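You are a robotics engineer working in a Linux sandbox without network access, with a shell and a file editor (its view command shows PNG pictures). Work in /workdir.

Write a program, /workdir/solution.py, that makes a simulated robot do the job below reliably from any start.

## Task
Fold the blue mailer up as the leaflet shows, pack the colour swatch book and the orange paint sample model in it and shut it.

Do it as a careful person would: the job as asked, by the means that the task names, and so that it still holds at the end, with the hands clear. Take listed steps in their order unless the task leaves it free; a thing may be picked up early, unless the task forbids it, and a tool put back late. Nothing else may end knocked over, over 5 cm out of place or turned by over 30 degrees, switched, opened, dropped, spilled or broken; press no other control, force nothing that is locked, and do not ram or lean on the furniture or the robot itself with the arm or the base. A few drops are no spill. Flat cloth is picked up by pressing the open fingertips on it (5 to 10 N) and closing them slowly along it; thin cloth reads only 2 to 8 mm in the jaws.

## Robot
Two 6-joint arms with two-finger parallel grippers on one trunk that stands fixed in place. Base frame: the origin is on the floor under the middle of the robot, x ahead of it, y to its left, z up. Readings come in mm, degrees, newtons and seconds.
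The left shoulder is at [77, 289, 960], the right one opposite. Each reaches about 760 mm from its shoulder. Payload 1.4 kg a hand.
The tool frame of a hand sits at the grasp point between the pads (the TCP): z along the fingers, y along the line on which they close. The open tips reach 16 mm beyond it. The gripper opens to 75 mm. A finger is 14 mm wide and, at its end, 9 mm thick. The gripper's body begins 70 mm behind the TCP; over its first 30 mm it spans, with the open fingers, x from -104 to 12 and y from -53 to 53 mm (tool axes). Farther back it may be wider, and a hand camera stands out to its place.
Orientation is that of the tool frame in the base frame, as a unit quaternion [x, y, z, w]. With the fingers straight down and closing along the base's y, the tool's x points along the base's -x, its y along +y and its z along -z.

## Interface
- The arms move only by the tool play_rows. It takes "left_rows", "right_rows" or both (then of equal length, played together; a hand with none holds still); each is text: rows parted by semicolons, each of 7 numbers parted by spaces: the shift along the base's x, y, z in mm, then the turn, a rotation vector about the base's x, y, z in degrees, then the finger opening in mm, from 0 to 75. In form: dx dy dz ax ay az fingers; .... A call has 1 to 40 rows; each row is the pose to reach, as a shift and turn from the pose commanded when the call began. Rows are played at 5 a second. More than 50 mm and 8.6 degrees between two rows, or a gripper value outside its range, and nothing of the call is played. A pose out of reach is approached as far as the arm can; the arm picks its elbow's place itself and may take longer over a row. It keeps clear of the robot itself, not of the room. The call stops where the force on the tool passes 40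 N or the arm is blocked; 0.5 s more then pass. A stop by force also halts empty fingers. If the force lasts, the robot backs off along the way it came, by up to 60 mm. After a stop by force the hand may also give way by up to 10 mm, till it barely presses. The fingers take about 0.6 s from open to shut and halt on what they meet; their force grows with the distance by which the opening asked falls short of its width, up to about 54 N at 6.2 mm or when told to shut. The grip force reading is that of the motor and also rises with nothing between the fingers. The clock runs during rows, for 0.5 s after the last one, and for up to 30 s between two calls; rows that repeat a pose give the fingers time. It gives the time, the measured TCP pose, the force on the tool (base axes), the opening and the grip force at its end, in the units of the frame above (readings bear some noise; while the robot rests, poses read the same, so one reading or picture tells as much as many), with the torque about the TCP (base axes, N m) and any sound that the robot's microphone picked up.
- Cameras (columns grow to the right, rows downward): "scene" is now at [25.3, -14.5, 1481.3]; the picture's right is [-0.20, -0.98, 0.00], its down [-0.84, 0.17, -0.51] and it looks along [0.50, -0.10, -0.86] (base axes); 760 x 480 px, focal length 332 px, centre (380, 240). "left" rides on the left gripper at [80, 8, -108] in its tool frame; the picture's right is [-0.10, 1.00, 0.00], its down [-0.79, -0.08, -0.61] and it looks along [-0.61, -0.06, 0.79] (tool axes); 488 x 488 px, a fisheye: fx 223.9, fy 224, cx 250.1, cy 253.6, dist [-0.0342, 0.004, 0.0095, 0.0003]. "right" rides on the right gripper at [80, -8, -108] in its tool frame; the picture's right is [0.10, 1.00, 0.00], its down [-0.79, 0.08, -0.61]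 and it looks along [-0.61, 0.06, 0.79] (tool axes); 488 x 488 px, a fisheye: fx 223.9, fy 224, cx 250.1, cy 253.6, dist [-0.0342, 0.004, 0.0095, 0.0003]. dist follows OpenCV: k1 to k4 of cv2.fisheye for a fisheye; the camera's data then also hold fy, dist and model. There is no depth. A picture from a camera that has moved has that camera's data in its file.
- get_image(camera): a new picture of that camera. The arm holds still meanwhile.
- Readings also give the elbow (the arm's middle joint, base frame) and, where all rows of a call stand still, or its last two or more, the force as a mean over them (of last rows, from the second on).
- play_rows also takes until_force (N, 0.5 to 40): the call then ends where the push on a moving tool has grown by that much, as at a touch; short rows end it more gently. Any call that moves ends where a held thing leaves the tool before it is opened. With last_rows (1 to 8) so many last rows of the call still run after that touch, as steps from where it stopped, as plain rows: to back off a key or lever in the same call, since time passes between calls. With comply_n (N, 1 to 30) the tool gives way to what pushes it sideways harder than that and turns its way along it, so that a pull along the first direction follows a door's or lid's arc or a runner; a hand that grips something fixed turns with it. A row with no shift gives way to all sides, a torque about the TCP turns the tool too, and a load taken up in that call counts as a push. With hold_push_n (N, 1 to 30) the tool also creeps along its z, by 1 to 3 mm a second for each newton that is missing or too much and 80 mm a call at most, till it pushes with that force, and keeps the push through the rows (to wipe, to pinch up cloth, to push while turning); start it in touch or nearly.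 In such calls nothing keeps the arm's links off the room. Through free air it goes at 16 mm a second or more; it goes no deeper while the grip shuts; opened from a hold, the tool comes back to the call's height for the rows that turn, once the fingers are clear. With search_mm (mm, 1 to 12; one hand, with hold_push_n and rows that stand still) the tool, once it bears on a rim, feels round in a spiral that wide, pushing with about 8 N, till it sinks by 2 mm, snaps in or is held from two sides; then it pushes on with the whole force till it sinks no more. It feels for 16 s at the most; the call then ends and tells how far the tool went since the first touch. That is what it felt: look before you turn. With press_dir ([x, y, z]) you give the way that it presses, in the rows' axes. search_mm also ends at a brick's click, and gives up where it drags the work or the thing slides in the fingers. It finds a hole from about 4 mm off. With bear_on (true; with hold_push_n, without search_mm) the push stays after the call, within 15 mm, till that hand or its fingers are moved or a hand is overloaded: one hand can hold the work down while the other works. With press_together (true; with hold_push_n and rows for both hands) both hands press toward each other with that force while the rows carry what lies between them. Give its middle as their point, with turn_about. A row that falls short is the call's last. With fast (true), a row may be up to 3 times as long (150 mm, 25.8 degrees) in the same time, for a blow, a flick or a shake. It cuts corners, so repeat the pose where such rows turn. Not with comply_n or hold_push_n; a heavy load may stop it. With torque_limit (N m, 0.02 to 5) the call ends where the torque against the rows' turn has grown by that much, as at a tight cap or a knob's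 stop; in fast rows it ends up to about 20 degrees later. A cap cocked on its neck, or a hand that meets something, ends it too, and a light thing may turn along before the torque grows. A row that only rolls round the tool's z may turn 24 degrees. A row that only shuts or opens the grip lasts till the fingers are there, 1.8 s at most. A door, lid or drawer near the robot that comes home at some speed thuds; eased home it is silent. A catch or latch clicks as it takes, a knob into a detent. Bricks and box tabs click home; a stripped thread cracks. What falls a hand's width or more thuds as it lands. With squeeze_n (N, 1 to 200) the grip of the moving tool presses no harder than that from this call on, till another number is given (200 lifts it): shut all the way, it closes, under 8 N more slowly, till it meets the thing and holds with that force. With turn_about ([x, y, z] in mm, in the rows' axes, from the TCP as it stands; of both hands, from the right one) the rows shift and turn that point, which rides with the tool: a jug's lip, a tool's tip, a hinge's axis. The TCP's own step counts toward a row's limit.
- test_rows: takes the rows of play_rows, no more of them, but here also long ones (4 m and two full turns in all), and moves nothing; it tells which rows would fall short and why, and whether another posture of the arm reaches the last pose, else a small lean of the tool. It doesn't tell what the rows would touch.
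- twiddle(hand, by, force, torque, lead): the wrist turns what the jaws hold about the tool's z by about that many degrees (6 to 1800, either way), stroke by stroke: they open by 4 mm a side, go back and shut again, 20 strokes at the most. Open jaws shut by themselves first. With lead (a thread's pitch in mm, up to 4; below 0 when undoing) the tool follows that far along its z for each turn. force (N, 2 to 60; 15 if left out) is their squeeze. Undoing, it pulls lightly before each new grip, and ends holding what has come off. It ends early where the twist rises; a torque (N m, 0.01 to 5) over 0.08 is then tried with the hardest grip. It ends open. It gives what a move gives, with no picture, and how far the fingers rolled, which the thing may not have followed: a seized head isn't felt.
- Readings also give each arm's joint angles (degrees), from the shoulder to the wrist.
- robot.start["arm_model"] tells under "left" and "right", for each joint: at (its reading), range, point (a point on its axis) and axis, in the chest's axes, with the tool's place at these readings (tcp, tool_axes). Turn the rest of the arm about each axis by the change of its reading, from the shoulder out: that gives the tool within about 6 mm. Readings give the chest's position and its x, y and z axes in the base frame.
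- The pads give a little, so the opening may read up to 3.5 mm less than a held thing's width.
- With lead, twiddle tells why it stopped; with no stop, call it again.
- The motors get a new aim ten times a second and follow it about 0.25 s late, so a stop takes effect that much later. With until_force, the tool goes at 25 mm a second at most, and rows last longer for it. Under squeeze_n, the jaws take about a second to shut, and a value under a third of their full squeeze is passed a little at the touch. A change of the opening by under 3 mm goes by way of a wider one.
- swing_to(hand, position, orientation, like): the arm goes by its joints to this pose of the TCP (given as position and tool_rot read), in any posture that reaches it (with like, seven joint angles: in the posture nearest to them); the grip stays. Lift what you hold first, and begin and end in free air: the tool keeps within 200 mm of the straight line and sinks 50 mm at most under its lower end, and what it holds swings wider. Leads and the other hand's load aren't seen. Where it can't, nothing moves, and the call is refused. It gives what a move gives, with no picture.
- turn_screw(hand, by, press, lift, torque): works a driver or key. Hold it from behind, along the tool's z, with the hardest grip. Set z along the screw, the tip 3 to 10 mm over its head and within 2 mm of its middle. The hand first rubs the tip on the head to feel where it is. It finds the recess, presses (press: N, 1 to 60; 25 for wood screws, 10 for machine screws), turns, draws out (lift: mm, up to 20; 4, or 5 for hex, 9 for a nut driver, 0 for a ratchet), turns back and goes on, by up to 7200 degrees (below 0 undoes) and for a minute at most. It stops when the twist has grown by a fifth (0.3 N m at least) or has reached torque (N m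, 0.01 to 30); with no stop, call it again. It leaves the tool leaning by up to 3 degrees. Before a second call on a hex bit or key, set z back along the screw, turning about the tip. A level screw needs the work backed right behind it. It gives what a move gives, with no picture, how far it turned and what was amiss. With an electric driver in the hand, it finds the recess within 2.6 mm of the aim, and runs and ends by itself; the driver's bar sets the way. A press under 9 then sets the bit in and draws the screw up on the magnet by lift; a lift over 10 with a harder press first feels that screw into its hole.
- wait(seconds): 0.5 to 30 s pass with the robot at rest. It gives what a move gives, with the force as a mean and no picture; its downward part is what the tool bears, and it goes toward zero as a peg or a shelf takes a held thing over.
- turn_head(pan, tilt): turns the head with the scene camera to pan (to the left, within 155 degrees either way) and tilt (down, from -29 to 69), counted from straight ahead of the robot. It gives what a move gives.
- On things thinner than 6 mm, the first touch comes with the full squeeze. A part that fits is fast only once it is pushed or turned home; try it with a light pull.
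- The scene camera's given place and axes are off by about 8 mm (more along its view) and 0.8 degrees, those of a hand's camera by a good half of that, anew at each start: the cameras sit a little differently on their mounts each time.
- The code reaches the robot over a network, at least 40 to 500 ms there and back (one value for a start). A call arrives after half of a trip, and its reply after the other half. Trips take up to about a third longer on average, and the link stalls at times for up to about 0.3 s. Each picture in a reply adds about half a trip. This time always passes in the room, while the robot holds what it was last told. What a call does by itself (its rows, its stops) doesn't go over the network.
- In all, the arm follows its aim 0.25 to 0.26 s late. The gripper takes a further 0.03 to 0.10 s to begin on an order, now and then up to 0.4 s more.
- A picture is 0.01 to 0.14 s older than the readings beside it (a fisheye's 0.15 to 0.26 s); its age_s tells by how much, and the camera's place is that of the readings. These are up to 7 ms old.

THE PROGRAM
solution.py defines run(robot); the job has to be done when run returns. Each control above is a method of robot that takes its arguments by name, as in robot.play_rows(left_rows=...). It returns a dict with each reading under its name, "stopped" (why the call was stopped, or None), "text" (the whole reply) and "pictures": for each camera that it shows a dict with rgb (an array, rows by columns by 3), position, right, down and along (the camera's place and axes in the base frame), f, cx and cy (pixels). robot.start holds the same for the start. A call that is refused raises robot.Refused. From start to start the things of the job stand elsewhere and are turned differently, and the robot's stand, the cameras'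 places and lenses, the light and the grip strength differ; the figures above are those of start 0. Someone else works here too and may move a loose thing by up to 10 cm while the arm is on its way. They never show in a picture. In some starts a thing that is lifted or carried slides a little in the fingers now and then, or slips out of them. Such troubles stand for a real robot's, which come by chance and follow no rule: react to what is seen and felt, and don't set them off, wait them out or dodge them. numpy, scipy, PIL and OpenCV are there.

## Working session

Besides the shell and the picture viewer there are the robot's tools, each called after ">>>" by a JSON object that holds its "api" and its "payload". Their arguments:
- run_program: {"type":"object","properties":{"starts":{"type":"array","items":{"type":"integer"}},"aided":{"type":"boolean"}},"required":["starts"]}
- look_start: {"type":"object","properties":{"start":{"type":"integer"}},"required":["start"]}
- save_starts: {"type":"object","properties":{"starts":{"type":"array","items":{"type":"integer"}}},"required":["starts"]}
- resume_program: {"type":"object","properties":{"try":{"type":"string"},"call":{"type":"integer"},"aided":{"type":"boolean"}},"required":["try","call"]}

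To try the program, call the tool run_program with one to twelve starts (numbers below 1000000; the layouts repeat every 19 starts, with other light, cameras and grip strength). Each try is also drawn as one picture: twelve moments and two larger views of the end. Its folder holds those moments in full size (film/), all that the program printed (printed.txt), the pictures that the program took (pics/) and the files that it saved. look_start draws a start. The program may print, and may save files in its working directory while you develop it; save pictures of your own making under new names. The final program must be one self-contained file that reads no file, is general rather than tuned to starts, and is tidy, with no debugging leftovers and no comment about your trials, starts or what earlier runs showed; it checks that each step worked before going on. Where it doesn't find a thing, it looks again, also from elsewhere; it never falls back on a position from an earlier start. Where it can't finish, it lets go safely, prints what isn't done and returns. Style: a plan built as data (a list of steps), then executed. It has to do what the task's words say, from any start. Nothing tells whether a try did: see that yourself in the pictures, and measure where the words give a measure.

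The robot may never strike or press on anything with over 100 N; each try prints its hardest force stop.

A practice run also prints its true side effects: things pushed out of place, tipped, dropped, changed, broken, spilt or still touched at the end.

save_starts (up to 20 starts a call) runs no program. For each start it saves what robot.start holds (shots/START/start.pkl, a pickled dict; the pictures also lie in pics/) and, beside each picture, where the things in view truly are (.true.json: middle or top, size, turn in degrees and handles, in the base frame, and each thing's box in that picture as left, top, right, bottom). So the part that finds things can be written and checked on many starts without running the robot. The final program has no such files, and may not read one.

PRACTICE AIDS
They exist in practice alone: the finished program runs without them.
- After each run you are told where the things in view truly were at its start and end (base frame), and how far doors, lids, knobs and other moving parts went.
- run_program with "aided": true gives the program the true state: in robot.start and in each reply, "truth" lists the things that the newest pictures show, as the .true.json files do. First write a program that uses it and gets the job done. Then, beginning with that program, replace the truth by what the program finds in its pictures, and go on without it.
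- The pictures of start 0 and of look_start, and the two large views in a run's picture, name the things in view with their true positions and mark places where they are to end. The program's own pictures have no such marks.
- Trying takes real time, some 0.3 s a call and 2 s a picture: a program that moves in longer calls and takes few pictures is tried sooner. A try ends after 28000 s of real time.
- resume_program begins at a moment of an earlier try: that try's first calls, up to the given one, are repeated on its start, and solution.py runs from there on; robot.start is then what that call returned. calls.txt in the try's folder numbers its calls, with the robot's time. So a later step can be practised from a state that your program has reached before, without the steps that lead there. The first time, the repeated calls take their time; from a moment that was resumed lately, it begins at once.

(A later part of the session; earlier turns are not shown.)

```bash
cd /workdir; cat xr.py; cat solution.py; cat vis.py; cat fing.py; cat flat.py
```

```text
"""third generation: generic hinge primitives + reach search"""
from xq import *
import itertools
def ikv(h,P,Rm):
    s=SIDE[h]; W=P+Rm@WR; v=W-[60,300.*s,960]; az=np.arctan2(v[...,1],v[...,0]); c,n=np.cos(az)[...,None],np.sin(az)[...,None]
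    M=Rm*[-1,1,-1]; m0=c*M[...,0,:]+n*M[...,1,:]; m1=c*M[...,1,:]-n*M[...,0,:]; m2=M[...,2,:]
    p=np.arctan2(m0[...,2],m2[...,2])+np.pi; b=np.arcsin(np.clip(-m1[...,2],-1,1)); ro=np.arctan2(m1[...,0],m1[...,1])
    r=np.hypot(v[...,0],v[...,1])-20-74*np.sin(p); z=v[...,2]-74*np.cos(p); k=(r*r+z*z-264**2-252.24**2)/(2*264*252.24); e=np.arccos(np.clip(k,-1,1))
    q2=np.arctan2(r,z)-np.arctan2(252.24*np.sin(e),264+252.24*np.cos(e)); q3=e+np.radians(13.77)
    q=np.degrees(np.stack([-s*az,q2,q3,p-q2-q3,s*b+np.pi/2,s*ro],-1))
    m=np.minimum(np.minimum(q-LIM[:,0],LIM[:,1]-q).min(-1),(q[...,2]-32)*.7-np.maximum(k-1,0)*200)
    w4=W-74*np.stack([np.sin(p)*c[...,0],np.sin(p)*n[...,0],np.cos(p)],-1)
    for X,rad in ((W,58),(w4,58),(P+Rm@[80,0,-120],40),(P+Rm@[-90,0,-85],55)):
        m=np.minimum(m,(np.hypot(np.maximum(X[...,0]-155,0),np.maximum(X[...,2]-880,0))-rad)/2.5)
    return q,m
def reach(h,poses,ways):
    poses=np.atleast_2d(poses); B=Rot.from_euler('z',poses[:,2:3],degrees=True).as_matrix()[:,None]
    t=A([A(w[0],float)-w[1]@A(w[4] if len(w)>4 else (0,0,16),float) for w in ways]); Rm=A([w[1] for w in ways])
    return ikv(h,(B@t[None,:,:,None])[...,0]+np.c_[poses[:,:2],0*poses[:,0]+741.25][:,None],B@Rm[None])[1].min(1)
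def region(xs,ys,yaws): return A(list(itertools.product(xs,ys,yaws)),float)
def best(poses,*groups,show=True):
    """groups: (hand, {option: ways}); best pose and the option of each group"""
    M=[A([reach(h,poses,w) for w in o.values()]) for h,o in groups]; tot=np.min([m.max(0) for m in M],0); i=tot.argmax()
    out=[list(o)[m[:,i].argmax()] for (h,o),m in zip(groups,M)]
    if show: print('plan',poses[i],'%.0f'%tot[i],out,file=sys.stderr if os.environ.get('ST') else sys.stdout)
    return poses[i],out
WIDE={'F':61,'flap':57,'w':51,'i':57.2,'e':46}
class Hg:
    """work about a crease. d: outward of it, z: above the parent, m: hand angle from the outward direction"""
    def __init__(s,b,h,name,t,psi=0,flip=0,ang={}):
        par,p,u,_=PAN[name]; T=frames(ang)[par]; al=A([abs(u[1]),abs(u[0]),0.]); s.b,s.h,s.name,s.psi,s.sg=b,h,name,psi,1-2*flip
        s.o=ap(T,A([*p,0.])+t*al); s.out=T[:3,:3]@[*u,0]; s.up=T[:3,2]; s.al=T[:3,:3]@al; s.Lp=WIDE.get(name) or WIDE[name[-1]]
    def R(s,m): return tool(-cs(s.psi)*(cs(m)*s.out+sn(m)*s.up)-sn(s.psi)*s.al,s.sg*(cs(m)*s.up-sn(m)*s.out))
    def P(s,d,z,m,g,F=0,fin=0,low=0): return (s.o+d*s.out+(z+low*6.7*abs(sn(s.psi)))*s.up,s.R(m),g,(0,0,-F),(0,s.sg*fin*g/2,16))
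    def G(s,a,g=0,F=0,back=0,dz=0):
        t,R,*r=s.P(s.r*cs(a),s.r*sn(a),a,g,F); return (t-back*R[:,2]+[0,0,dz],R,*r)
    r=25
    def lw(s,to=38): return [s.P(-9,1.25,88,75,0,1,1),s.P(-5,1.25,90+to,56,0,1,1)]
    def pw(s,m=47): return [s.P(s.Lp+10,2,m,36,0,-1,1),s.P(s.Lp,60,m,36,0,-1),s.G(m)]
    def a(s): return s.b.a().get(s.name,0)
    def lift(s,F=20,to=38):
        b,h,Lp=s.b,s.h,s.Lp; g=min(75,Lp+14); I=lambda d,t,g,F,z=1.25:s.P(-d,z,90+t,g,F,1,1)
        for k in range(3):
            b.go(h,[I(9,-2,g,0,55)]); b.calib(h)
            b.go(h,[I(9,-2,g,0,12)]); mid=s.P(g/2-9,0,88,g,7,0,1); b.go(h,[mid]*3,mm=8); b.touchcal(h,mid)
            b.go(h,[I(9,-2,g,4),I(9,-2.5,g,F),I(9,-2.5,g,F)],mm=10)
            b.go(h,[I(7.5,-2.5,Lp+9,F),I(5.5,-2.5,Lp+5,F),I(5.5,-2.5,Lp+4,F)]+[I(5.5,-2+5.4*i,Lp+4-1.8*i,F) for i in range(1,6)]+[I(5.5,to,Lp-5,F)]*2,deg=8.5); b.st('lift',h)
            b.go(h,[I(5.5,to,Lp-5,8),I(6,to-15,g,4),I(6,to-25,g,0),I(6,0,75,0,30)],deg=5); b.st('released',h)
            if b.dry or s.a()>6: return
            b.look('scene')
    def pinch(s,m=47,deep=36):
        b,h,Lp=s.b,s.h,s.Lp; b.upd(); a=s.a() if not b.dry else 15
        if a>m-10:
            s.at=m=max(a,m); s.r=Lp-deep; b.go(h,[s.G(m,40,back=95,dz=20),s.G(m,40,back=60)]); b.calib(h); s.at=m=max(s.a(),47)
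            b.go(h,[s.G(m,34,back=45),s.G(m,30),s.G(m,0),s.G(m,0),s.G(m,0)]); b.st('pinch',h); return
        low=2+6.7*abs(sn(s.psi)); b.go(h,[s.P(Lp+12,70,70,40,0,-1),s.P(Lp+12,30,m,40,0,-1)]); b.calib(h); a=s.a() if not b.dry else 15
        ov=min(24,(Lp*sn(a)-low-1)/sn(m)+6.7*abs(sn(s.psi))); E=lambda a,g,e=0:s.P(Lp*cs(a)-ov*cs(m)+e,Lp*sn(a)-ov*sn(m)-1,m,g,0,-1); gap=lambda a:ov*np.tan(np.radians(m-a))+2.5
        b.go(h,[E(a,40,25),E(a,40,25),E(a,40,8),E(a,40),E(a,gap(a)+8)]+[E(k,gap(k)) for k in np.linspace(a,m,5)]+[E(m,0)]*3,mm=15); s.at=m; s.r=Lp-ov; b.st('pinch ov%.0f'%ov,h)
    def turn(s,a,F=2): s.b.go(s.h,[s.G(k,0,F) for k in steps(s.at,a)]+[s.G(a,0,F)]); s.at=a; s.b.st('turn%d'%a,s.h)
    def leave(s,a=None):
        if a is not None: s.turn(a,0)
        s.b.go(s.h,[s.G(s.at,0),s.G(s.at,24),s.G(s.at,30),s.G(s.at,30),s.G(s.at,30,back=70,dz=10)]); s.b.st('left',s.h)
def _touchcal(s,h,w):
    """both tips bear on the work: correct height and lean"""
    if s.dry: return
    p,R=fk(h,s.qm(h)+s.dq[h]); y=R[:,1]; want=s.B@w[1]; ax=unit(np.cross(y,[0,0,1])); d=np.degrees(np.arcsin(want[2,1])-np.arcsin(y[2])); tip=p+R[:,2]*16
    R2=rot(ax,d)@R; dz=s.c[2]+w[0][2]-tip[2]; s.dq[h]=ik(h,tip+[0,0,dz]-R2[:,2]*16,R2)-s.qm(h); print('touchcal dz %.1f lean %.1f'%(dz,d))
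Y.touchcal=_touchcal
def _sounds(s):
    for i,(n,k,r,c) in enumerate(s.log):
        for l in r['text'].split('\n'):
            if any(w in l for w in ('click','sound','heard','thud')): print('SOUND',i+1,l)
Y.sounds=_sounds
def here(b): return A([[*b.c[:2],rv(b.B)[2]]])
def park(b,h): b.wtool(h,(270,380*SIDE[h],950))
def contact(T,name,pt,Rt,g=0,gap=0):
    """tip place at which the fingers just touch the outer face of a panel near the flat point pt"""
    t=T[name]; tip=ap(t,[*pt,0]); hp=handpts(g); P=np.r_[hp['f+'],hp['f-']]@Rt.T+tip; P=(P-t[:3,3])@t[:3,:3]
    k=vis.inside(P[:,:2],PAN[name][3]); pen=P[k,2].max() if k.any() else 7
    return tip-t[:3,2]*(pen+1.25+gap)
def mir(w,s):
    """mirror a way worked out for the left side (s=-1) to the right side (s=1)"""
    if s<0: return w
    M=np.diag([-1.,1,1]); o=list(w); o[0]=M@A(w[0],float); o[1]=M@w[1]@np.diag([1.,-1,1])
    if len(w)>3: o[3]=M@A(w[3],float)
    if len(w)>4: o[4]=A(w[4],float)*[1,-1,1]
    return tuple(o)
def earways(end,wall,s=-1):
    name='l'+end+'e'; sy=-1 if end=='f' else 1
    def P(e,up=0,out=0):
        az=190 if end=='f' else np.interp(e,[30,130],[182,215]); Rt=lean(az,48,az); T=frames({'F':wall,'B':wall,name:e})
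        t=contact(T,name,(-123,sy*(51.5+(22 if end=='f' else 16))),Rt); t[2]=max(t[2],7)
        return mir((t+[-out,0,up],Rt,0),s)
    return P
def ear(b,h,end,s,to=135,hold=8):
    b.upd(); wall=70 if b.dry else b.a()['F' if end=='f' else 'B']; P=earways(end,wall,s); n='lr'[s>0]+end+'e'
    b.go(h,[P(-15,60,70),P(-15,15,45)]); b.calib(h); b.go(h,[P(-15,0,25),P(-15)])
    for lo,hi in ((-5,45),(45,90),(90,to)): b.follow(h,[P(e) for e in steps(lo,hi,14)],tag=n+'%d'%hi)
    b.wait(hold); b.follow(h,[P(to-30),P(to-60)],keep=.5); b.go(h,[P(e) for e in steps(to-60,45,15)]+[P(45,10,25),P(45,60,70)]); b.st('ear rest',h)
def backwall(b,h,o,s,to=130,az=195,paz=-80):
    Rp=lean(paz,48,paz+180); pr=lambda z,F=0:mir((A([20,-18,z+1.25]),Rp,0,(0,0,-F)),s)
    b.upd(); b.go(o,[pr(70),pr(40)]); b.calib(o); b.go(o,[pr(10),pr(1,5),pr(1,12),pr(1,18),pr(1,18)],mm=15); b.st('press',o)
    Rt=lean(az,48,az); S=lambda x,z,a=0:mir((ap(frames({'B':a})['B'],[x,168,z]),Rt,0),s)
    b.go(h,[S(-150,70),S(-150,30)]); b.calib(h); b.go(h,[S(-145,3),S(-145,3),S(-118,3),S(-112,3)],mm=15); b.st('under wing',h)
    b.follow(h,[S(-106,3,4),S(-98,0,10),S(-88,-4,18),S(-80,-8,28),S(-76,-10,38)],tag='B38')
    for lo,hi in ((38,90),(90,to)): b.follow(h,[S(-74,-10,a) for a in steps(lo,hi,9)],tag='B%d'%hi)
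    b.wait(10); b.follow(h,[S(-74,-10,a) for a in (to-12,to-25)],keep=.6); b.go(h,[S(-74,-10,a) for a in steps(to-25,50,10)]+[S(-170,-10,50)]); b.st('B rest',h)
    b.go(o,[pr(1,5),pr(30),mir((A([40,-90,80.]),Rp,0),s)])
def sideways(s,fw=22,y=-8):
    S=lambda x,z,t,g=0,off=(0,0,16),k=1:mir((A([x,y,z]),Rx(fw*k)@lean(180,t,180),g,Z,off),s)
    def Q(a): return S(-88.3-105*cs(a)-4*sn(a),105*sn(a)-4*cs(a),np.interp(a,[30,90],[48,20]),k=np.interp(a,[30,80],[0,1]))
    def O(a,r=42):
        x=-85+r*sn(a)-2*cs(a); z=61+r*cs(a)+2*sn(a); g=0 if a<40 else max(0,x+91)
        return S(x,z,np.interp(a,[0,90],[20,0]),g,(0,-g/2,16))
    return S,Q,O
def sidewall(b,h,s,lift,down):
    S,Q,O=sideways(s); b.upd()
    b.go(h,[S(-225,70,35,k=0),S(-235,30,48,k=0)]); b.calib(h); lift()
    b.go(h,[S(-235,10,48,k=0),S(-196,10,48,k=0),S(-196,45,48,k=0)]); b.st('under',h); down()
    for lo,hi in ((25,60),(60,90)): b.follow(h,[Q(a) for a in steps(lo,hi,10)],tag='side%d'%hi)
    for lo,hi in ((0,90),(90,135),(135,160),(160,178)): b.follow(h,[O(a) for a in steps(lo,hi,13)],tag='roll%d'%hi)
    b.go(h,[S(-85,19,0,g) for g in (8,0,0,0)]); b.st('squeeze',h)
    return S
import sys; sys.path.insert(0,'/workdir')
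from xr import *
def B1(b,over,hold):
    b.look('scene'); park(b,R); Hg(b,L,'lw',174,-30,1).lift(); backwall(b,L,R,-1); park(b,R); b.look('scene'); b.upd()
    g=Hg(b,L,'F',55,-15,0); g.lift(); g.pinch(); g.turn(80)
    if over: b.carry(L,g.G(80),(450,170),-25,3); g.turn(over,1); b.wait(10); g.turn(80,0)
    b.carry(L,g.G(80),(425,50),-92,3); g.leave(70 if over else 50); park(b,L); b.look('scene')
    k=Hg(b,R,'F',50,30,1); k.pinch(); k.turn(hold); b.go(R,[k.G(hold,0,14)]*2); b.st('held',R)
    ear(b,L,'f',-1); ear(b,L,'b',-1); b.look('scene')
    S=sidewall(b,L,-1,lambda:b.go(R,[k.G(hold,dz=50)]),lambda:b.go(R,[k.G(hold,0,3),k.G(hold,0,14)]))
    b.go(L,[S(-85,z,0,30) for z in (19,19,19,85)]); b.st('let go'); b.look('scene',L); b.calib(L)
    T=lambda z,F=0:(*S(-85,z,0)[:3],(0,0,-F)); b.go(L,[T(85),T(85),T(72)])
    for F in (4,10,18): b.go(L,[T(66,F)]*3); b.st('press%d'%F)
    b.go(L,[T(100)]); b.st('off')
    Rt=lean(185,50,185); Pb=lambda a,x=-65:(contact(frames({'B':a}),'B',(x,100),Rt),Rt,0)
    b.go(L,[(A([-170,20,90.]),Rt,0),(A([-170,100,45.]),Rt,0),Pb(50)]); b.follow(L,[Pb(a) for a in (60,70,80,88,94)],tag='B home'); b.go(L,[Pb(60),(A([-170,100,45.]),Rt,0)]); b.st('B free')
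    k.turn(93); b.go(R,[k.G(90,0),k.G(90,30),k.G(90,30),k.G(90,30),k.G(90,30,back=70)]); b.wait(5); b.st('end',R); b.look('scene',L,R); b.sounds()
def CAL(b):
    rng=np.random.default_rng(1); b.look('scene'); b.upd()
    for h in (L,R):
        park(b,L if h==R else R); n=0
        while n<26:
            az=rng.uniform(0,360); t=rng.uniform(0,55); tip=A([rng.uniform(-60,160) if h==R else rng.uniform(-160,100),rng.uniform(-80,130),rng.uniform(30,110)])
            Rt=lean(az,t,rng.uniform(0,360)); w=(tip,Rt,40)
            if reach(h,here(b),[w])[0]<8 or clear(tip,Rt,40,frames({}),h,25): continue
            q0=ik(h,*b.cmd[h][:2]); q1=ik(h,*b.W(h,*w)[:2])
            if abs(q1-q0).max()>90: continue
            way=[fk(h,q0+(q1-q0)*f) for f in np.linspace(0,1,8)[1:]]
            b.move(**{h:[(p+[0,0,50*np.sin(np.pi*(i+1)/7)],r,40) for i,(p,r) in enumerate(way)]}); b.pic(h); n+=1
        b.up(h,80)
    b.look('scene')
def run(robot): main2(robot,{4:lambda b:B1(b,138,75),23:lambda b:B1(b,0,90),42:lambda b:B1(b,138,90),6:CAL,10:CAL})
"""articulated edge fit"""
from box import *
from flat import moved
from scipy.ndimage import map_coordinates
NAMES=[n for n in PAN if n!='base']
def chain(n): return [] if n=='base' else chain(PAN[n][0])+[n]
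CH={n:[NAMES.index(k) for k in chain(n)] for n in PAN}
def _rim():
    out=[]
    for k,(n,(par,p,u,poly)) in enumerate(PAN.items()):
        sg=np.sign(np.sum(poly[:,0]*np.roll(poly[:,1],-1)-poly[:,1]*np.roll(poly[:,0],-1)))
        for a,b in zip(poly,np.roll(poly,-1,0)):
            Ln=np.linalg.norm(b-a)
            if Ln<8: continue
            d=(b-a)/Ln; m=max(1,int(Ln/4))
            for f in (np.arange(m)+.5)/m:
                q=a+(b-a)*f; nn=sg*A([d[1],-d[0]])
                if min(f,1-f)*Ln<2.5: continue
                nb=[j for j,v in enumerate(PAN.values()) if j!=k and pdist(A([[*(q+nn*1.),0]]),v[3])[0]<-1.2]
                out.append([k,*q,*nn,nb[0] if nb else -1])
    return A(out)
RIM=_rim(); PN=list(PAN)
def inside(q,poly):
    a=poly;b=np.roll(poly,-1,0); y=q[:,1:2]
    return (((a[:,1]>y)!=(b[:,1]>y))&(q[:,:1]<a[:,0]+(y-a[:,1])*(b[:,0]-a[:,0])/(b[:,1]-a[:,1]+1e-12))).sum(1)%2==1
def hits(o,D,T):
    """distance along rays D from o to every panel (inf: missed)"""
    out=np.full((len(PN),len(D)),np.inf)
    for k,n in enumerate(PN):
        t=T[n]; lo=(o-t[:3,3])@t[:3,:3]; ld=D@t[:3,:3]; s=-lo[2]/np.where(abs(ld[:,2])<1e-9,1e-9,ld[:,2])
        out[k]=np.where((s>0)&inside(lo[:2]+ld[:,:2]*s[:,None],PAN[n][3]),s,np.inf)
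    return out
def world(pose,ang): return {n:pose@t for n,t in frames(ang).items()}
def rim(p,T,cull=True):
    """visible rim points of the faces turned to the camera"""
    k=RIM[:,0].astype(int); M=A([T[n] for n in PN]); m=M[k]; o=p['position']; nz=m[:,:3,2]
    P=np.einsum('nij,nj->ni',m[:,:3,:2],RIM[:,1:3])+m[:,:3,3]; N=np.einsum('nij,nj->ni',m[:,:3,:2],RIM[:,3:5])
    v=o-P; d=np.linalg.norm(v,axis=1); face=np.sum(v*nz,1)/d; nb=RIM[:,5].astype(int); nn=M[nb][:,:3,2]; fn=np.sum(v*nn,1)/d
    P=P+1.25*nz*np.sign(face)[:,None]
    ok=(abs(face)>.12)&((nb<0)|(np.sum(nn*nz,1)<.9))
    D=P-2*N-o; d=np.linalg.norm(D,axis=1); D/=d[:,None]; ok&=D@p['along']>.3
    i=np.flatnonzero(ok); h=hits(o,D[i],T); h[k[i],np.arange(len(i))]=np.inf; i=i[h.min(0)>d[i]-3]
    D=P[i]+3*N[i]/np.maximum(abs(face[i]),.4)[:,None]-o; D/=np.linalg.norm(D,axis=1)[:,None]; h=hits(o,D,T); h[k[i],np.arange(len(i))]=np.inf; h=h.min(0)
    free=np.isinf(h); cut=(nb[i]<0)&(np.sum(v[i]*N[i],1)/d[i]>.25); keep=free|(h>d[i]-6)&((nb[i]>=0)|(h>d[i]+8))
    i=i[keep]; return dict(P=P[i],N=N[i],S=np.cross(nz[i],N[i]),k=k[i],sure=(free|cut)[keep])
def prep(p):
    if 'b' not in p:
        im=p['rgb'].astype(np.float32); s=im.sum(2); m=(s>np.percentile(s,70))&(abs(im[...,2]-im[...,0])<.1*s); w=np.median(im[m],0); im=im/w
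        p['im']=im; p['b']=im[...,2]-im[...,0]; p['s']=im.mean(2)
    return p
def search(p,e,reach):
    u=project(p,e['P']); t=project(p,e['P']+e['S']*.5)-u; t/=np.linalg.norm(t,axis=1)[:,None]+1e-9; n=np.c_[t[:,1],-t[:,0]]
    n*=np.sign(np.sum(n*(project(p,e['P']+e['N']*.5)-u),1))[:,None]
    s=np.arange(-reach-3,reach+3.01,.5); G=u[:,None,None]+s[None,:,None,None]*n[:,None,None]+A([-2,0,2])[None,None,:,None]*t[:,None,None]
    b,l=(map_coordinates(p[c],[G[...,1],G[...,0]],order=1).mean(2) for c in 'bs')
    blue=b/(l+.05)>.3; dark=(b/(l+.05)<.2)&(l<.33)
    g=(b[:,4:-8]+b[:,5:-7]-b[:,7:-5]-b[:,8:-4])/2/(np.maximum(b[:,2:-10],b[:,10:-2])+.04)
    g=np.where(e['sure'][:,None],np.where(dark[:,12:],0,g),np.where(blue[:,12:]&blue[:,8:-4],2.5*abs(g),0))*blue[:,:-12]*blue[:,2:-10]
    s=s[6:-6]; k=(np.minimum(g,.6)+.1*g-.15*abs(s)/reach).argmax(1); i=np.arange(len(u)); k0=np.clip(k,1,len(s)-2)
    for _ in range(3): k0=np.clip(k0+np.where(g[i,k0+1]>g[i,k0],1,np.where(g[i,k0-1]>g[i,k0],-1,0)),1,len(s)-2)
    a,m,c=g[i,k0-1],g[i,k0],g[i,k0+1]; off=s[k0]+.5*np.clip(.5*(a-c)/np.minimum(a-2*m+c,-1e-6),-.5,.5)
    seen=~dark[:,len(b[0])//2-6:len(b[0])//2+7].any(1)&(u>3).all(1)&(u<A(p['b'].shape[::-1])-4).all(1)
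    return u,n,off,(m>.22)&(m>=a)&(m>=c),seen
def fit(pics,pose,ang,sig_pose,sig_ang,sig_cam,reaches=(20,14,10,6,4,3,2)):
    """pose: 4x4 of the base. sig_*: prior spreads (mm, deg). Returns pose, angles, camera corrections, report"""
    na=len(NAMES); x=np.zeros(6+na+6*len(pics)); sig=np.r_[sig_pose,[sig_ang.get(n,1.) for n in NAMES],np.ravel(sig_cam)]; r=np.radians(1)
    def state(x): return H(Rot.from_rotvec(x[3:6]*r).as_matrix()@pose[:3,:3],pose[:3,3]+x[:3]),{n:ang.get(n,0)+x[6+i] for i,n in enumerate(NAMES)},[moved(prep(p),x[6+na+6*i:][:6]*[1,1,1,r,r,r]) for i,p in enumerate(pics)]
    for reach in reaches:
        ps,an,qs=state(x); T=world(ps,an); Js=[];Rs=[];Ws=[]; rep=[]
        ax=[T[n][:3,:3]@[PAN[n][2][1],-PAN[n][2][0],0] for n in NAMES]; pv=[ap(T[n],[*PAN[n][1],0]) for n in NAMES]
        for i,q in enumerate(qs):
            e=rim(q,T); u,n,off,g,seen=search(q,e,reach*(1 if 'dist' in q else .6)+.5); rep.append((e,u,n,off,g,seen))
            P,k=e['P'][g],e['k'][g]; d=np.stack([np.sum((project(q,P+v*.1)-u[g])*n[g],1)*10 for v in np.eye(3)],1); J=np.zeros((len(P),len(x)))
            J[:,:3]=d; J[:,3:6]=np.cross(P-ps[:3,3],d)*r; c=6+na+6*i; J[:,c:c+3]=-d; J[:,c+3:c+6]=-np.cross(P-q['position'],d)*r
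            for j,nm in enumerate(NAMES): m=np.isin(k,[a for a,b in enumerate(PN) if j in CH[b]]); J[m,6+j]=np.cross(P[m]-pv[j],d[m])@ax[j]*r
            Js.append(J);Rs.append(off[g]);Ws.append(np.where(e['sure'][g],1,.4))
        J,y,w0=np.concatenate(Js),np.concatenate(Rs),np.concatenate(Ws); dx=np.zeros(len(x))
        for sc in (reach,reach/2,reach/3,reach/4,reach/4):
            w=w0/(1+((y-J@dx)/max(sc,.6))**2)/max(1.5,reach/2)**2; Hs=(J.T*w)@J+np.diag(sig**-2.); dx=np.linalg.solve(Hs,(J.T*w)@y-x/sig**2)
        x+=dx
    ps,an,qs=state(x); sd=np.sqrt(np.diag(np.linalg.inv(Hs)))
    return dict(pose=ps,ang=an,cams=qs,sd=dict(zip(NAMES,sd[6:])),rep=rep,n=len(y),rms=1.48*np.median(abs(y-J@dx)),share=[(g&seen&e['sure']&(abs(off)<1.5)).sum()/max(1,(seen&e['sure']).sum()) for e,u,n,off,g,seen in rep])
def overlay(f,i=0,sc=2):
    im=cv2.resize((np.clip(f['cams'][i]['im'][...,::-1]*.9,0,1)**.8*255).astype(np.uint8),None,fx=sc,fy=sc,interpolation=cv2.INTER_CUBIC); e,u,n,off,g,seen=f['rep'][i]
    for a,b,c,d in zip(u,g,e['sure'],seen): cv2.circle(im,tuple(((a+.5)*sc).astype(int)),1,((0,255,0) if c else (0,255,255)) if b else (0,0,255) if d else (128,128,128),-1)
    return im
def truth_state(truth):
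    T={t['name'].replace('blue mailer ',''):t for t in truth}; m=T['blue mailer']
    return H(Rz(m['yaw']),[*m['centre'][:2],741.25]),{k:T[v]['now'] for k,v in TRUE.items() if v in T}
from flat import *
NOM={}
for h,s in SIDE.items():
    al=unit([-.61,-.06*s,.79]); ri=unit([-.1*s,1,0]); ri=unit(ri-al*(al@ri))
    NOM[h]=dict(position=A([80,8.*s,-108]),right=ri,down=np.cross(al,ri),along=al)
# x0, tip thickness, knee (y,z), shoulder (y,z), corner (y,z), inner edge: x at the tip, x at z=-40
SH=A([6.9,2.52,7.28,-11.16,20.2,-42.3,0,0,-6.6,-44.9])
def fpoints(sh,g):
    P=[];T=[]
    for s in (1,-1):
        y=lambda d:s*(g/2+d)
        pl=[A([sh[0],y(sh[1]),16]),A([sh[0],y(sh[2]),sh[3]]),A([sh[0],y(sh[4]),sh[5]]),A([sh[0],y(sh[6]),sh[7]])]
        sg=[(pl[0],pl[1],10,s),(pl[1],pl[2],12,s),(A([sh[9],y(0),-40]),A([sh[8],y(0),16]),14,s),(A([sh[8],y(0),16]),A([sh[0],y(0),16]),3,s),(A([sh[0],y(0),16]),pl[0],1,s)]
        for a,b,n,o in sg:
            for f in (np.arange(n)+.7)/(n+.4): P.append(a+(b-a)*f); T.append(unit(b-a)*o)
    return A(P),A(T)
def fedges(p,P,T,reach):
    im=np.log(p['rgb'].astype(np.float32).sum(2)+25); u=project(p,P); t=project(p,P+T*.3)-u
    n=np.c_[t[:,1],-t[:,0]]; n/=np.linalg.norm(n,axis=1)[:,None]
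    s=np.arange(-reach-2,reach+2.01,.5); G=u[:,None]+s[None,:,None]*n[:,None]
    C=np.exp(map_coordinates(im,[G[...,1],G[...,0]],order=1)); dark=np.median(np.exp(map_coordinates(im,(u-n*3).T[::-1],order=1)))
    g=(C[:,6:-2]+C[:,5:-3]-C[:,3:-5]-C[:,2:-6]); g=np.where((C[:,:-8]<dark*1.7)&(C[:,8:]>C[:,:-8]*1.35),g,0)
    k=g.argmax(1); i=np.arange(len(P)); good=(g[i,k]>dark*.4)&(k>0)&(k<g.shape[1]-1)
    k=np.clip(k,1,g.shape[1]-2); a,b,c=g[i,k-1],g[i,k],g[i,k+1]; d=s[4:-4][k]+.5*np.clip(.5*(a-c)/(a-2*b+c-1e-6),-.5,.5)
    return u+n*d[:,None],n,good
def mount(p,h,g,sh=SH,x=None):
    p={**p,**NOM[h]}; P,T=fpoints(sh,g); x=np.zeros(6) if x is None else x
    for reach in [16,10,5,3,2]:
        e,n,ok=fedges(moved(p,x),P,T,reach)
        f=lambda x:np.r_[np.sum((project(moved(p,x),P[ok])-e[ok])*n[ok],1)/.5,x[:3]/4,x[3:]/.008]
        x=least_squares(f,x,loss='soft_l1',f_scale=max(1,reach/4),x_scale=[1,1,1,.003,.003,.003]).x
    return x,ok.sum(),np.median(abs(f(x)))*.74,(p,e,n,ok)
from lib import *
from scipy.ndimage import map_coordinates, gaussian_filter
from scipy.optimize import least_squares
# right half of the outline, from the front middle to the tip of the flap
HALF=A([(10,-112),(85,-112),(105,-109),(131,-96),(131,-58),(127,-54),(95,-54),(95,-52),(149,-52),(150,-48.5),(213.5,-45.5),(213.5,-11),(213.5,11),(213.5,45.5),(150,48.5),(149,52),(95,52),(95,54),(127,54),(131,58),(131,96),(105,109),(85,112),(85,114.5),(97,120),(113,135),(128,160),(128,189),(77,208),(72,213),(72,252),(67,264),(55,269),(0,269)],float)
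SKIP={5,6,7,11,15,16,17,22,8,14,28}
def segs(H):
    S=[(H[i],H[i+1]) for i in range(len(H)-1) if i not in SKIP]
    return S+[(b*[-1,1],a*[-1,1]) for a,b in S]
def samples(H,step=4):
    P=[];N=[];I=[]
    for k,(a,b) in enumerate(segs(H)):
        L=np.linalg.norm(b-a); n=max(1,int(L/step)); d=(b-a)/L
        for f in (np.arange(n)+.5)/n:
            if L>20 and min(f,1-f)*L<3: continue
            P.append(a+(b-a)*f); N.append([d[1],-d[0]]); I.append(k)
    return A(P),A(N),A(I)
def chan(p):
    im=p['rgb'].astype(np.float32); return im
def moved(p,x):
    R=Rot.from_rotvec(x[3:6]).as_matrix(); q=dict(p); q['position']=p['position']+x[:3]
    for k in ['right','down','along']: q[k]=R@p[k]
    return q
def edges(p,P,N,reach):
    im=p['rgb'].astype(np.float32); u=project(p,P); v=project(p,P+N*.5)-u
    T=project(p,P+np.cross(N,[0,0,1])*.5)-u; n=np.c_[T[:,1],-T[:,0]]; n/=np.linalg.norm(n,axis=1)[:,None]; n*=np.sign(np.sum(n*v,1))[:,None]
    s=np.arange(-reach-3,reach+3.01,.5); G=u[:,None]+s[None,:,None]*n[:,None]
    C=np.stack([map_coordinates(im[:,:,c],[G[...,1],G[...,0]],order=1) for c in range(3)],-1)
    bl=(C[...,2]-C[...,0]); blue=bl/(C.sum(-1)+30)>.1; grey=(bl/(C.sum(-1)+30)<.04)&(C.sum(-1)>200)
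    g=bl[:,4:-8]+bl[:,5:-7]-bl[:,7:-5]-bl[:,8:-4]; ok=blue[:,0:-12]&grey[:,12:]
    g=np.where(ok,g,0); k=g.argmax(1); i=np.arange(len(P)); good=(g[i,k]>15)&(k>0)&(k<g.shape[1]-1)
    k=np.clip(k,1,g.shape[1]-2); a,b,c=g[i,k-1],g[i,k],g[i,k+1]; d=s[6:-6][k]+.5*np.clip(.5*(a-c)/(a-2*b+c-1e-6),-.5,.5)
    return u+n*d[:,None],n,good
def fit(p,c,B,H=HALF,x=None):
    P,N,I=samples(H); P=np.c_[P,0*P[:,0]]@B.T+[c[0],c[1],742.5]; N=np.c_[N,0*N[:,0]]@B.T
    x=np.zeros(6) if x is None else x
    for reach in [30,20,12,6,3,2]:
        e,n,g=edges(moved(p,x),P,N,reach)
        f=lambda x:np.r_[np.sum((project(moved(p,x),P[g])-e[g])*n[g],1),x[:3]/30,x[3:]/.1]
        x=least_squares(f,x,loss='soft_l1',f_scale=max(.5,reach/8),x_scale=[1,1,1,.003,.003,.003]).x
    return x,g.sum(),np.sqrt(np.median(f(x)**2))*1.48,(e,n,g,I,P,N)
```

View /workdir/start0/pics/000_scene.png

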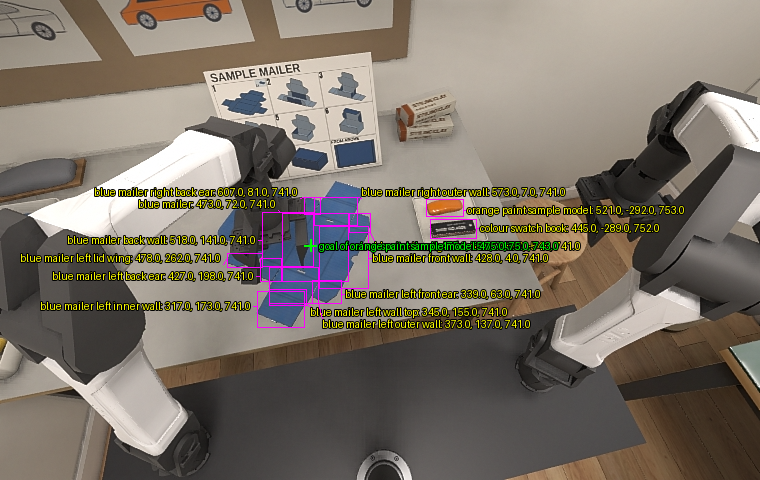

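View /workdir/v/leaf.png

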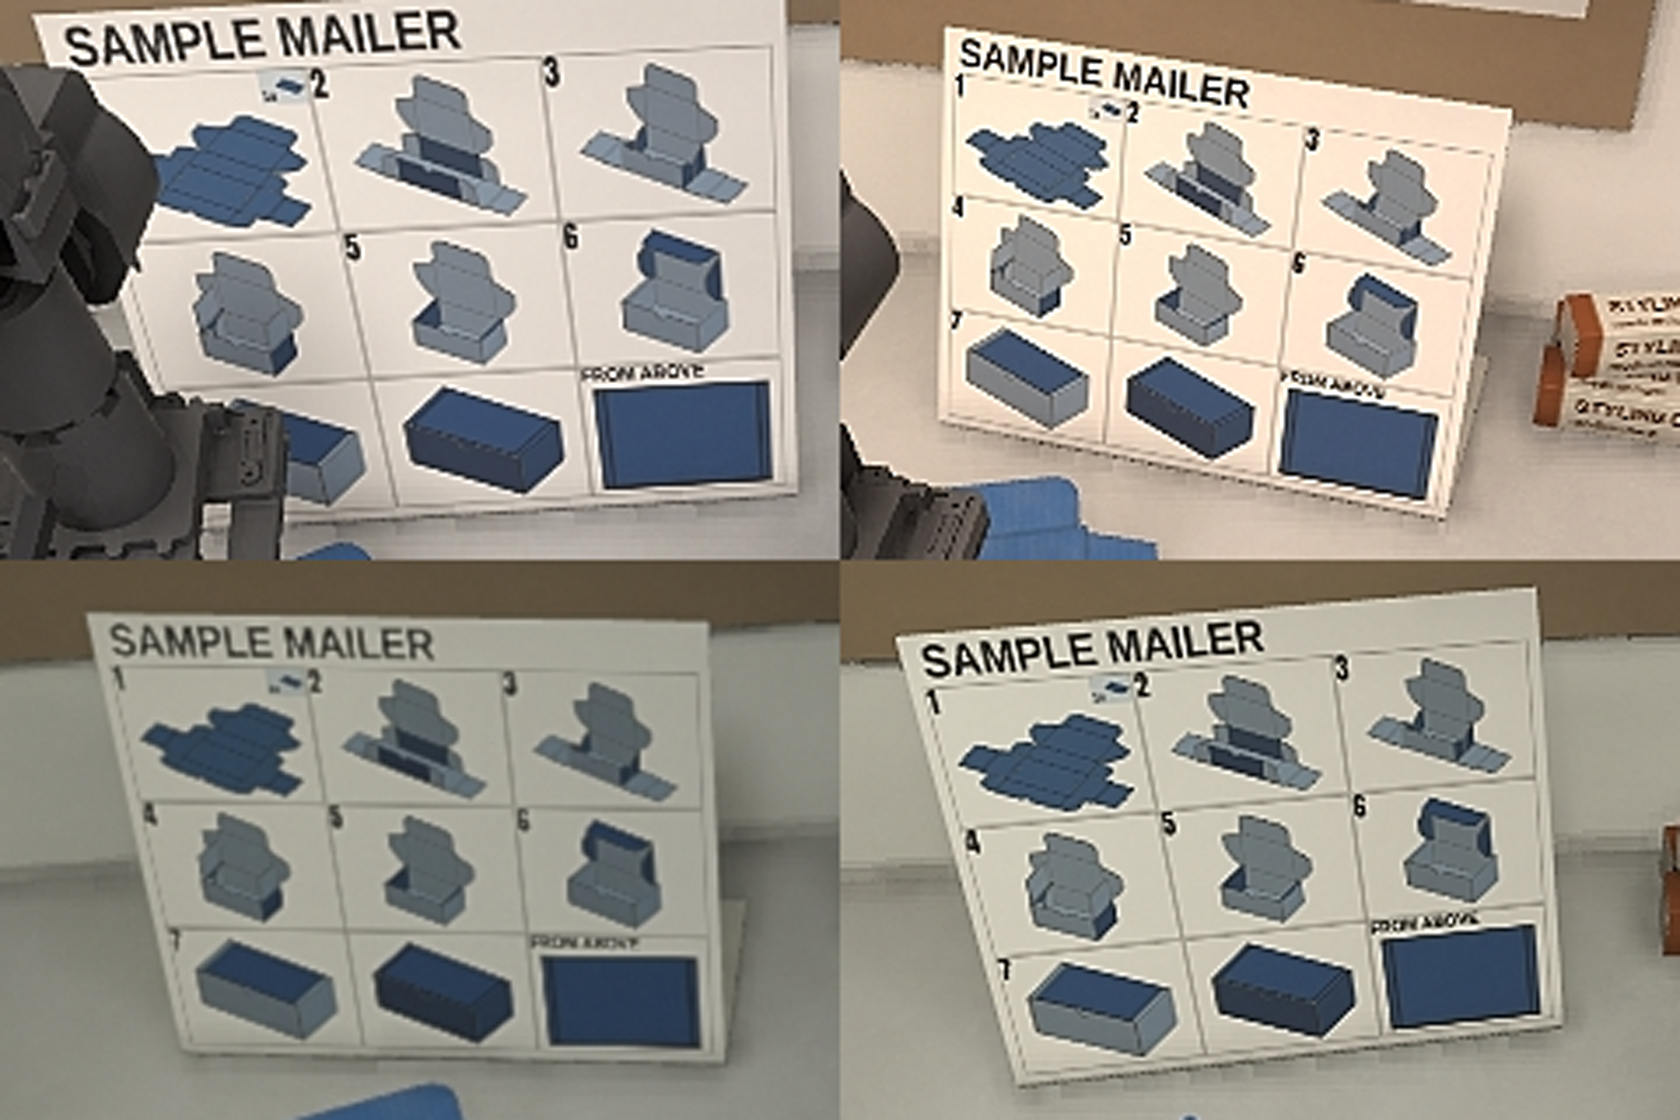

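```bash
cd /workdir; ls runs | tr '\n' ' '; echo; cut -c1-150 runs/020*/log.txt; ls runs/020*/pics; cat mont.py; cat dry.py
```

```text
002_start16 003_start16 004_start16 005_start5 006_start5 007_start6 008_start6 009_start6 010_start6 011_start6 012_start27 012_start43 012_start6 013_start27 013_start46 013_start5 014_start27 014_start5 015_start27 016_start2 016_start27 016_start46 017_start4 017_start5 018_start5 019_start4 020_start4 021_start4 022_start10 022_start23 022_start4 022_start42 022_start6 
calib right 242 0.99 new-old [ 0.6 -5.1 -3.3] [ 0.1  1.8 -2.3  2.9  1.2 -2.1]
calib left 226 1.00 new-old [ 1.8 -0.6  1.7] [-0.1  0.1 -0.7  0.4  0.2  1.1]
  8 touch left 0.7 [-55.2 -44.1   1.2] F [ 0.  -0.2  4. ] q [ 25.5  33.1 117.4  28.4  90.9 -41.5]
11 lift l tip -58 -74 23 F -2 -4 21 op 56 box 0 -2 -0 y0 t0 | F=43 
12 released l tip -56 -82 28 F 2 1 -1 op 75 box 1 5 1 y0 t0 | F=13 
   stopped: stopped in row 10 (left hand): the force on the tool passed its limit at 40 N (the readings are from after the stop); the commanded pose i
14 pinch l tip -53 -62 27 F -0 1 4 op 2 box -0 31 -0 y0 t0 | F=34 
15 turn90 l tip -54 -26 49 F -1 -1 11 op 2 box 1 35 -0 y-1 t0 | F=78 
18 over l tip -57 -22 36 F -2 1 5 op 2 box -3 -7 -0 y1 t0 | F=138 rfe=-4 lfe=-4 
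 24  box [441.0, 54.0, 742.0] -90.0 0 | FW=71 LBE=1 LFE=-1 LLW=1 RFE=-1
24 rest l tip -296 -130 194 F 1 0 0 op 40 box -5 21 1 y1 t0 | F=71 
calib right 182 0.98 new-old [ 2.4 -5.2 -1.5] [-1.1  1.9 -2.   3.2 -0.  -3.9]
27 Rpinch r tip 51 -59 23 F 1 -1 1 op 2 box 0 0 1 y0 t0 | F=71 
28 R90 r tip 51 -54 20 F 1 -2 11 op 2 box -5 0 -0 y0 t0 | F=89 
MARK held 28
calib left 210 0.99 new-old [-2.4 -0.4 -0.1] [ 0.1 -0.7  0.5 -0.6  0.3  1.4]
31 at ear l tip -121 -66 30 F 1 -0 1 op 0 box 0 0 -0 y0 t0 | F=90 
35 ear30 l tip -123 -40 27 F -0 -5 -0 op 0 box 0 0 1 y0 t0 | F=90 lfe=28 
39 ear75 l tip -101 -11 29 F -1 -2 1 op 0 box 0 0 -0 y0 t0 | F=90 lfe=86 
45 ear135 l tip -60 -17 28 F -0 4 0 op 0 box 0 0 -0 y0 t0 | F=90 lfe=149 
49 ear rest l tip -119 -31 114 F 1 -1 -1 op 0 box 0 0 1 y0 t0 | F=90 lfe=89 
 50  box [441.0, 59.0, 742.0] -90.0 0 | FW=90 LBE=1 LFE=89 LLW=1 RFE=-1
MARK ear 50
calib left 171 0.94 new-old [ 1.3 -2.5 -2.9] [ 0.5 -0.8  1.2 -2.1  0.2  1.7]
53 lifted r tip 52 -55 67 F 0 0 -2 op 2 box -1 -4 35 y0 t8 | F=83 lfe=89 
54 under l tip -199 1 42 F -3 3 -1 op 0 box 1 -5 34 y0 t8 | F=83 lfe=89 lo=11 lt=6 li=5 
55 down r tip 53 -55 20 F 2 0 13 op 2 box -1 -1 1 y0 t0 | F=90 lfe=89 lo=18 lt=8 li=7 
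 56  box [440.0, 60.0, 742.0] -90.0 0 | FW=90 LBE=1 LFE=89 LIW=7 LLW=1 LOW=18 LWT=8 RFE=-1
60 side60 l tip -144 -0 87 F -1 2 -1 op 0 box 0 0 1 y0 t0 | F=90 lfe=89 lo=52 lt=12 li=7 
64 side90 l tip -93 -1 107 F -0 3 1 op 0 box 0 0 1 y0 t0 | F=90 lfe=89 lo=82 lt=10 li=5 
 65  box [440.0, 60.0, 742.0] -90.0 0 | FW=90 LBE=1 LFE=89 LIW=5 LLW=1 LOW=82 LWT=10 RFE=-1
MARK up 65
69 roll45 l tip -52 1 96 F 1 3 3 op 34 box 0 0 -0 y0 t0 | F=90 lfe=90 lo=90 lt=37 li=14 
73 roll90 l tip -44 0 64 F -1 -1 1 op 47 box 0 0 -0 y0 t0 | F=90 lfe=89 lo=85 lt=83 li=11 
 75  box [440.0, 60.0, 741.0] -90.0 0 | FW=90 LBE=1 LFE=89 LIW=11 LLW=1 LOW=85 LWT=83 RFE=-1
78 roll125 l tip -48 1 42 F -0 0 2 op 42 box 0 0 -0 y0 t0 | F=90 lfe=89 lo=88 lt=98 li=27 
81 roll155 l tip -63 0 24 F 0 -2 3 op 26 box 0 0 -0 y0 t0 | F=90 lfe=89 lo=90 lt=99 li=60 
   (left the tool, row 0)
   (left the tool, row 0)
85 roll175 l tip -76 -1 20 F 1 -1 2 op 12 box 0 0 1 y0 t0 | F=89 lfe=89 lo=90 lt=70 li=108 
 87  box [441.0, 63.0, 742.0] -90.0 0 | FW=89 LBE=1 LFE=90 LIW=108 LLW=1 LOW=90 LWT=70 RFE=-1
88 squeeze l tip -81 -1 20 F 1 -1 0 op 8 box -0 -1 1 y0 t0 | F=89 lfe=90 lo=90 lt=70 li=110 
MARK sq 88
89 let go l tip -85 -1 95 F -0 -0 -2 op 40 box -0 -1 1 y0 t0 | F=90 lfe=90 lo=90 lt=70 li=109 
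90 R open r tip 14 -16 64 F 1 -1 -1 op 41 box -28 21 1 y0 t0 | F=85 lfe=90 lo=90 lt=70 li=109 
 92  box [462.0, 91.0, 742.0] -90.0 0 | FW=85 LBE=1 LFE=90 LIW=109 LLW=1 LOW=90 LWT=70 RFE=-1
MARK one 92
000_left.json
000_left.png
000_right.json
000_right.png
000_scene.json
000_scene.png
003_right.json
003_right.png
007_left.json
007_left.png
032_scene.json
032_scene.png
034_right.json
034_right.png
040_left.json
040_left.png
063_scene.json
063_scene.png
065_left.json
065_left.png
070_scene.json
070_scene.png
080_scene.json
080_scene.png
090_scene.json
090_scene.png
091_left.json
091_left.png
103_scene.json
103_scene.png
104_left.json
104_left.png
108_scene.json
108_scene.png
109_left.json
109_left.png
import sys,glob,cv2,numpy as np,os
# usage: mont.py run cols scale pattern...
run=sorted(glob.glob('/workdir/runs/*'))[-1] if sys.argv[1]=='-' else glob.glob('/workdir/runs/'+sys.argv[1]+'*')[0]
cols=int(sys.argv[2]); sc=float(sys.argv[3]); fs=[]
crop=os.environ.get('CROP')
for p in sys.argv[4:]: fs+=sorted(glob.glob(run+'/'+(p if '/' in p else 'pics/'+p)+'.png'))
ims=[]
for f in fs:
    im=cv2.imread(f); im=(255*np.clip(im/np.percentile(im,97),0,1)**.75).astype(np.uint8)
    if crop and im.shape[1]!=488: a=list(map(int,crop.split(','))); im=im[a[1]:a[3],a[0]:a[2]]; im=cv2.resize(im,None,fx=488/im.shape[0],fy=488/im.shape[0],interpolation=cv2.INTER_CUBIC)
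    im=cv2.resize(im,None,fx=sc,fy=sc,interpolation=cv2.INTER_CUBIC if sc>1 else cv2.INTER_AREA); cv2.putText(im,os.path.basename(f)[:-4],(4,16),0,.55,(0,255,255),2); ims.append(im)
H=max(i.shape[0] for i in ims);W=max(i.shape[1] for i in ims); rows=-(-len(ims)//cols)
o=np.zeros((rows*H,cols*W,3),np.uint8)
for k,i in enumerate(ims): o[k//cols*H:k//cols*H+i.shape[0],k%cols*W:k%cols*W+i.shape[1]]=i
cv2.imwrite('/workdir/v/m.png',o); print(run,len(fs),o.shape)
"""offline kinematic dry run: python3 dry.py START"""
import sys,io,contextlib; from lib import *
import os; os.environ["ST"]=sys.argv[1]
import xp, solution
st=int(sys.argv[1]); S=pickle.load(open(f'shots/{st%19}/start.pkl','rb'))
T={}
for c in ['scene','left','right']:
    for t in json.load(open(f'shots/{st%19}/pics/000_{c}.true.json'))['things']: T[t['name']]=t
BAD={}
class Fake:
    dry=True
    def __init__(s):
        s.start=dict(S,truth=list(T.values())); s.r=dict(S); s.n=0
    def set(s,h,p,R,g=None):
        q=ik(h,p,R); m=margin(h,p,R)
        if m<3 and m<BAD.get(s.n,[9])[0]: BAD[s.n]=(round(m),h,p,q)
        s.r[h+'_position']=list(p); s.r[h+'_tool_rot']=Rot.from_matrix(R).as_quat()
        if g is not None: s.r[h+'_opening']=g
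    def play_rows(s,**k):
        s.n+=1; n=0
        for h in SIDE:
            if h+'_rows' in k:
                p,R=A(s.r[h+'_position']),Rot.from_quat(s.r[h+'_tool_rot']).as_matrix()
                for row in k[h+'_rows'].split(';'):
                    v=A(row.split(),float); s.set(h,p+v[:3],Rot.from_rotvec(np.radians(v[3:6])).as_matrix()@R,v[6])
                n=k[h+'_rows'].count(';')+1
        s.r['t']+=n*.2+.7; return dict(s.r)
    def swing_to(s,hand,position,orientation,like=None): s.n+=1; s.set(hand,A(position),Rot.from_quat(orientation).as_matrix()); return dict(s.r)
    def __getattr__(s,n):
        def f(**k): s.n+=1; return dict(s.r)
        return f
Bot.save=lambda s:None
f=Fake()
with contextlib.redirect_stdout(io.StringIO()): solution.run(f)
[print('call',k,*v) for k,v in list(BAD.items())[:8]]
print('dry ok' if not BAD else 'BAD',f.n,'calls',round(f.r['t']),'s')
```

```bash
cd /workdir; CROP=170,100,470,400 python3 mont.py 020 3 1.1 063_scene 090_scene 108_scene 065_left 091_left 109_left
```

```text
/workdir/runs/020_start4 6 (1074, 1611, 3)
```

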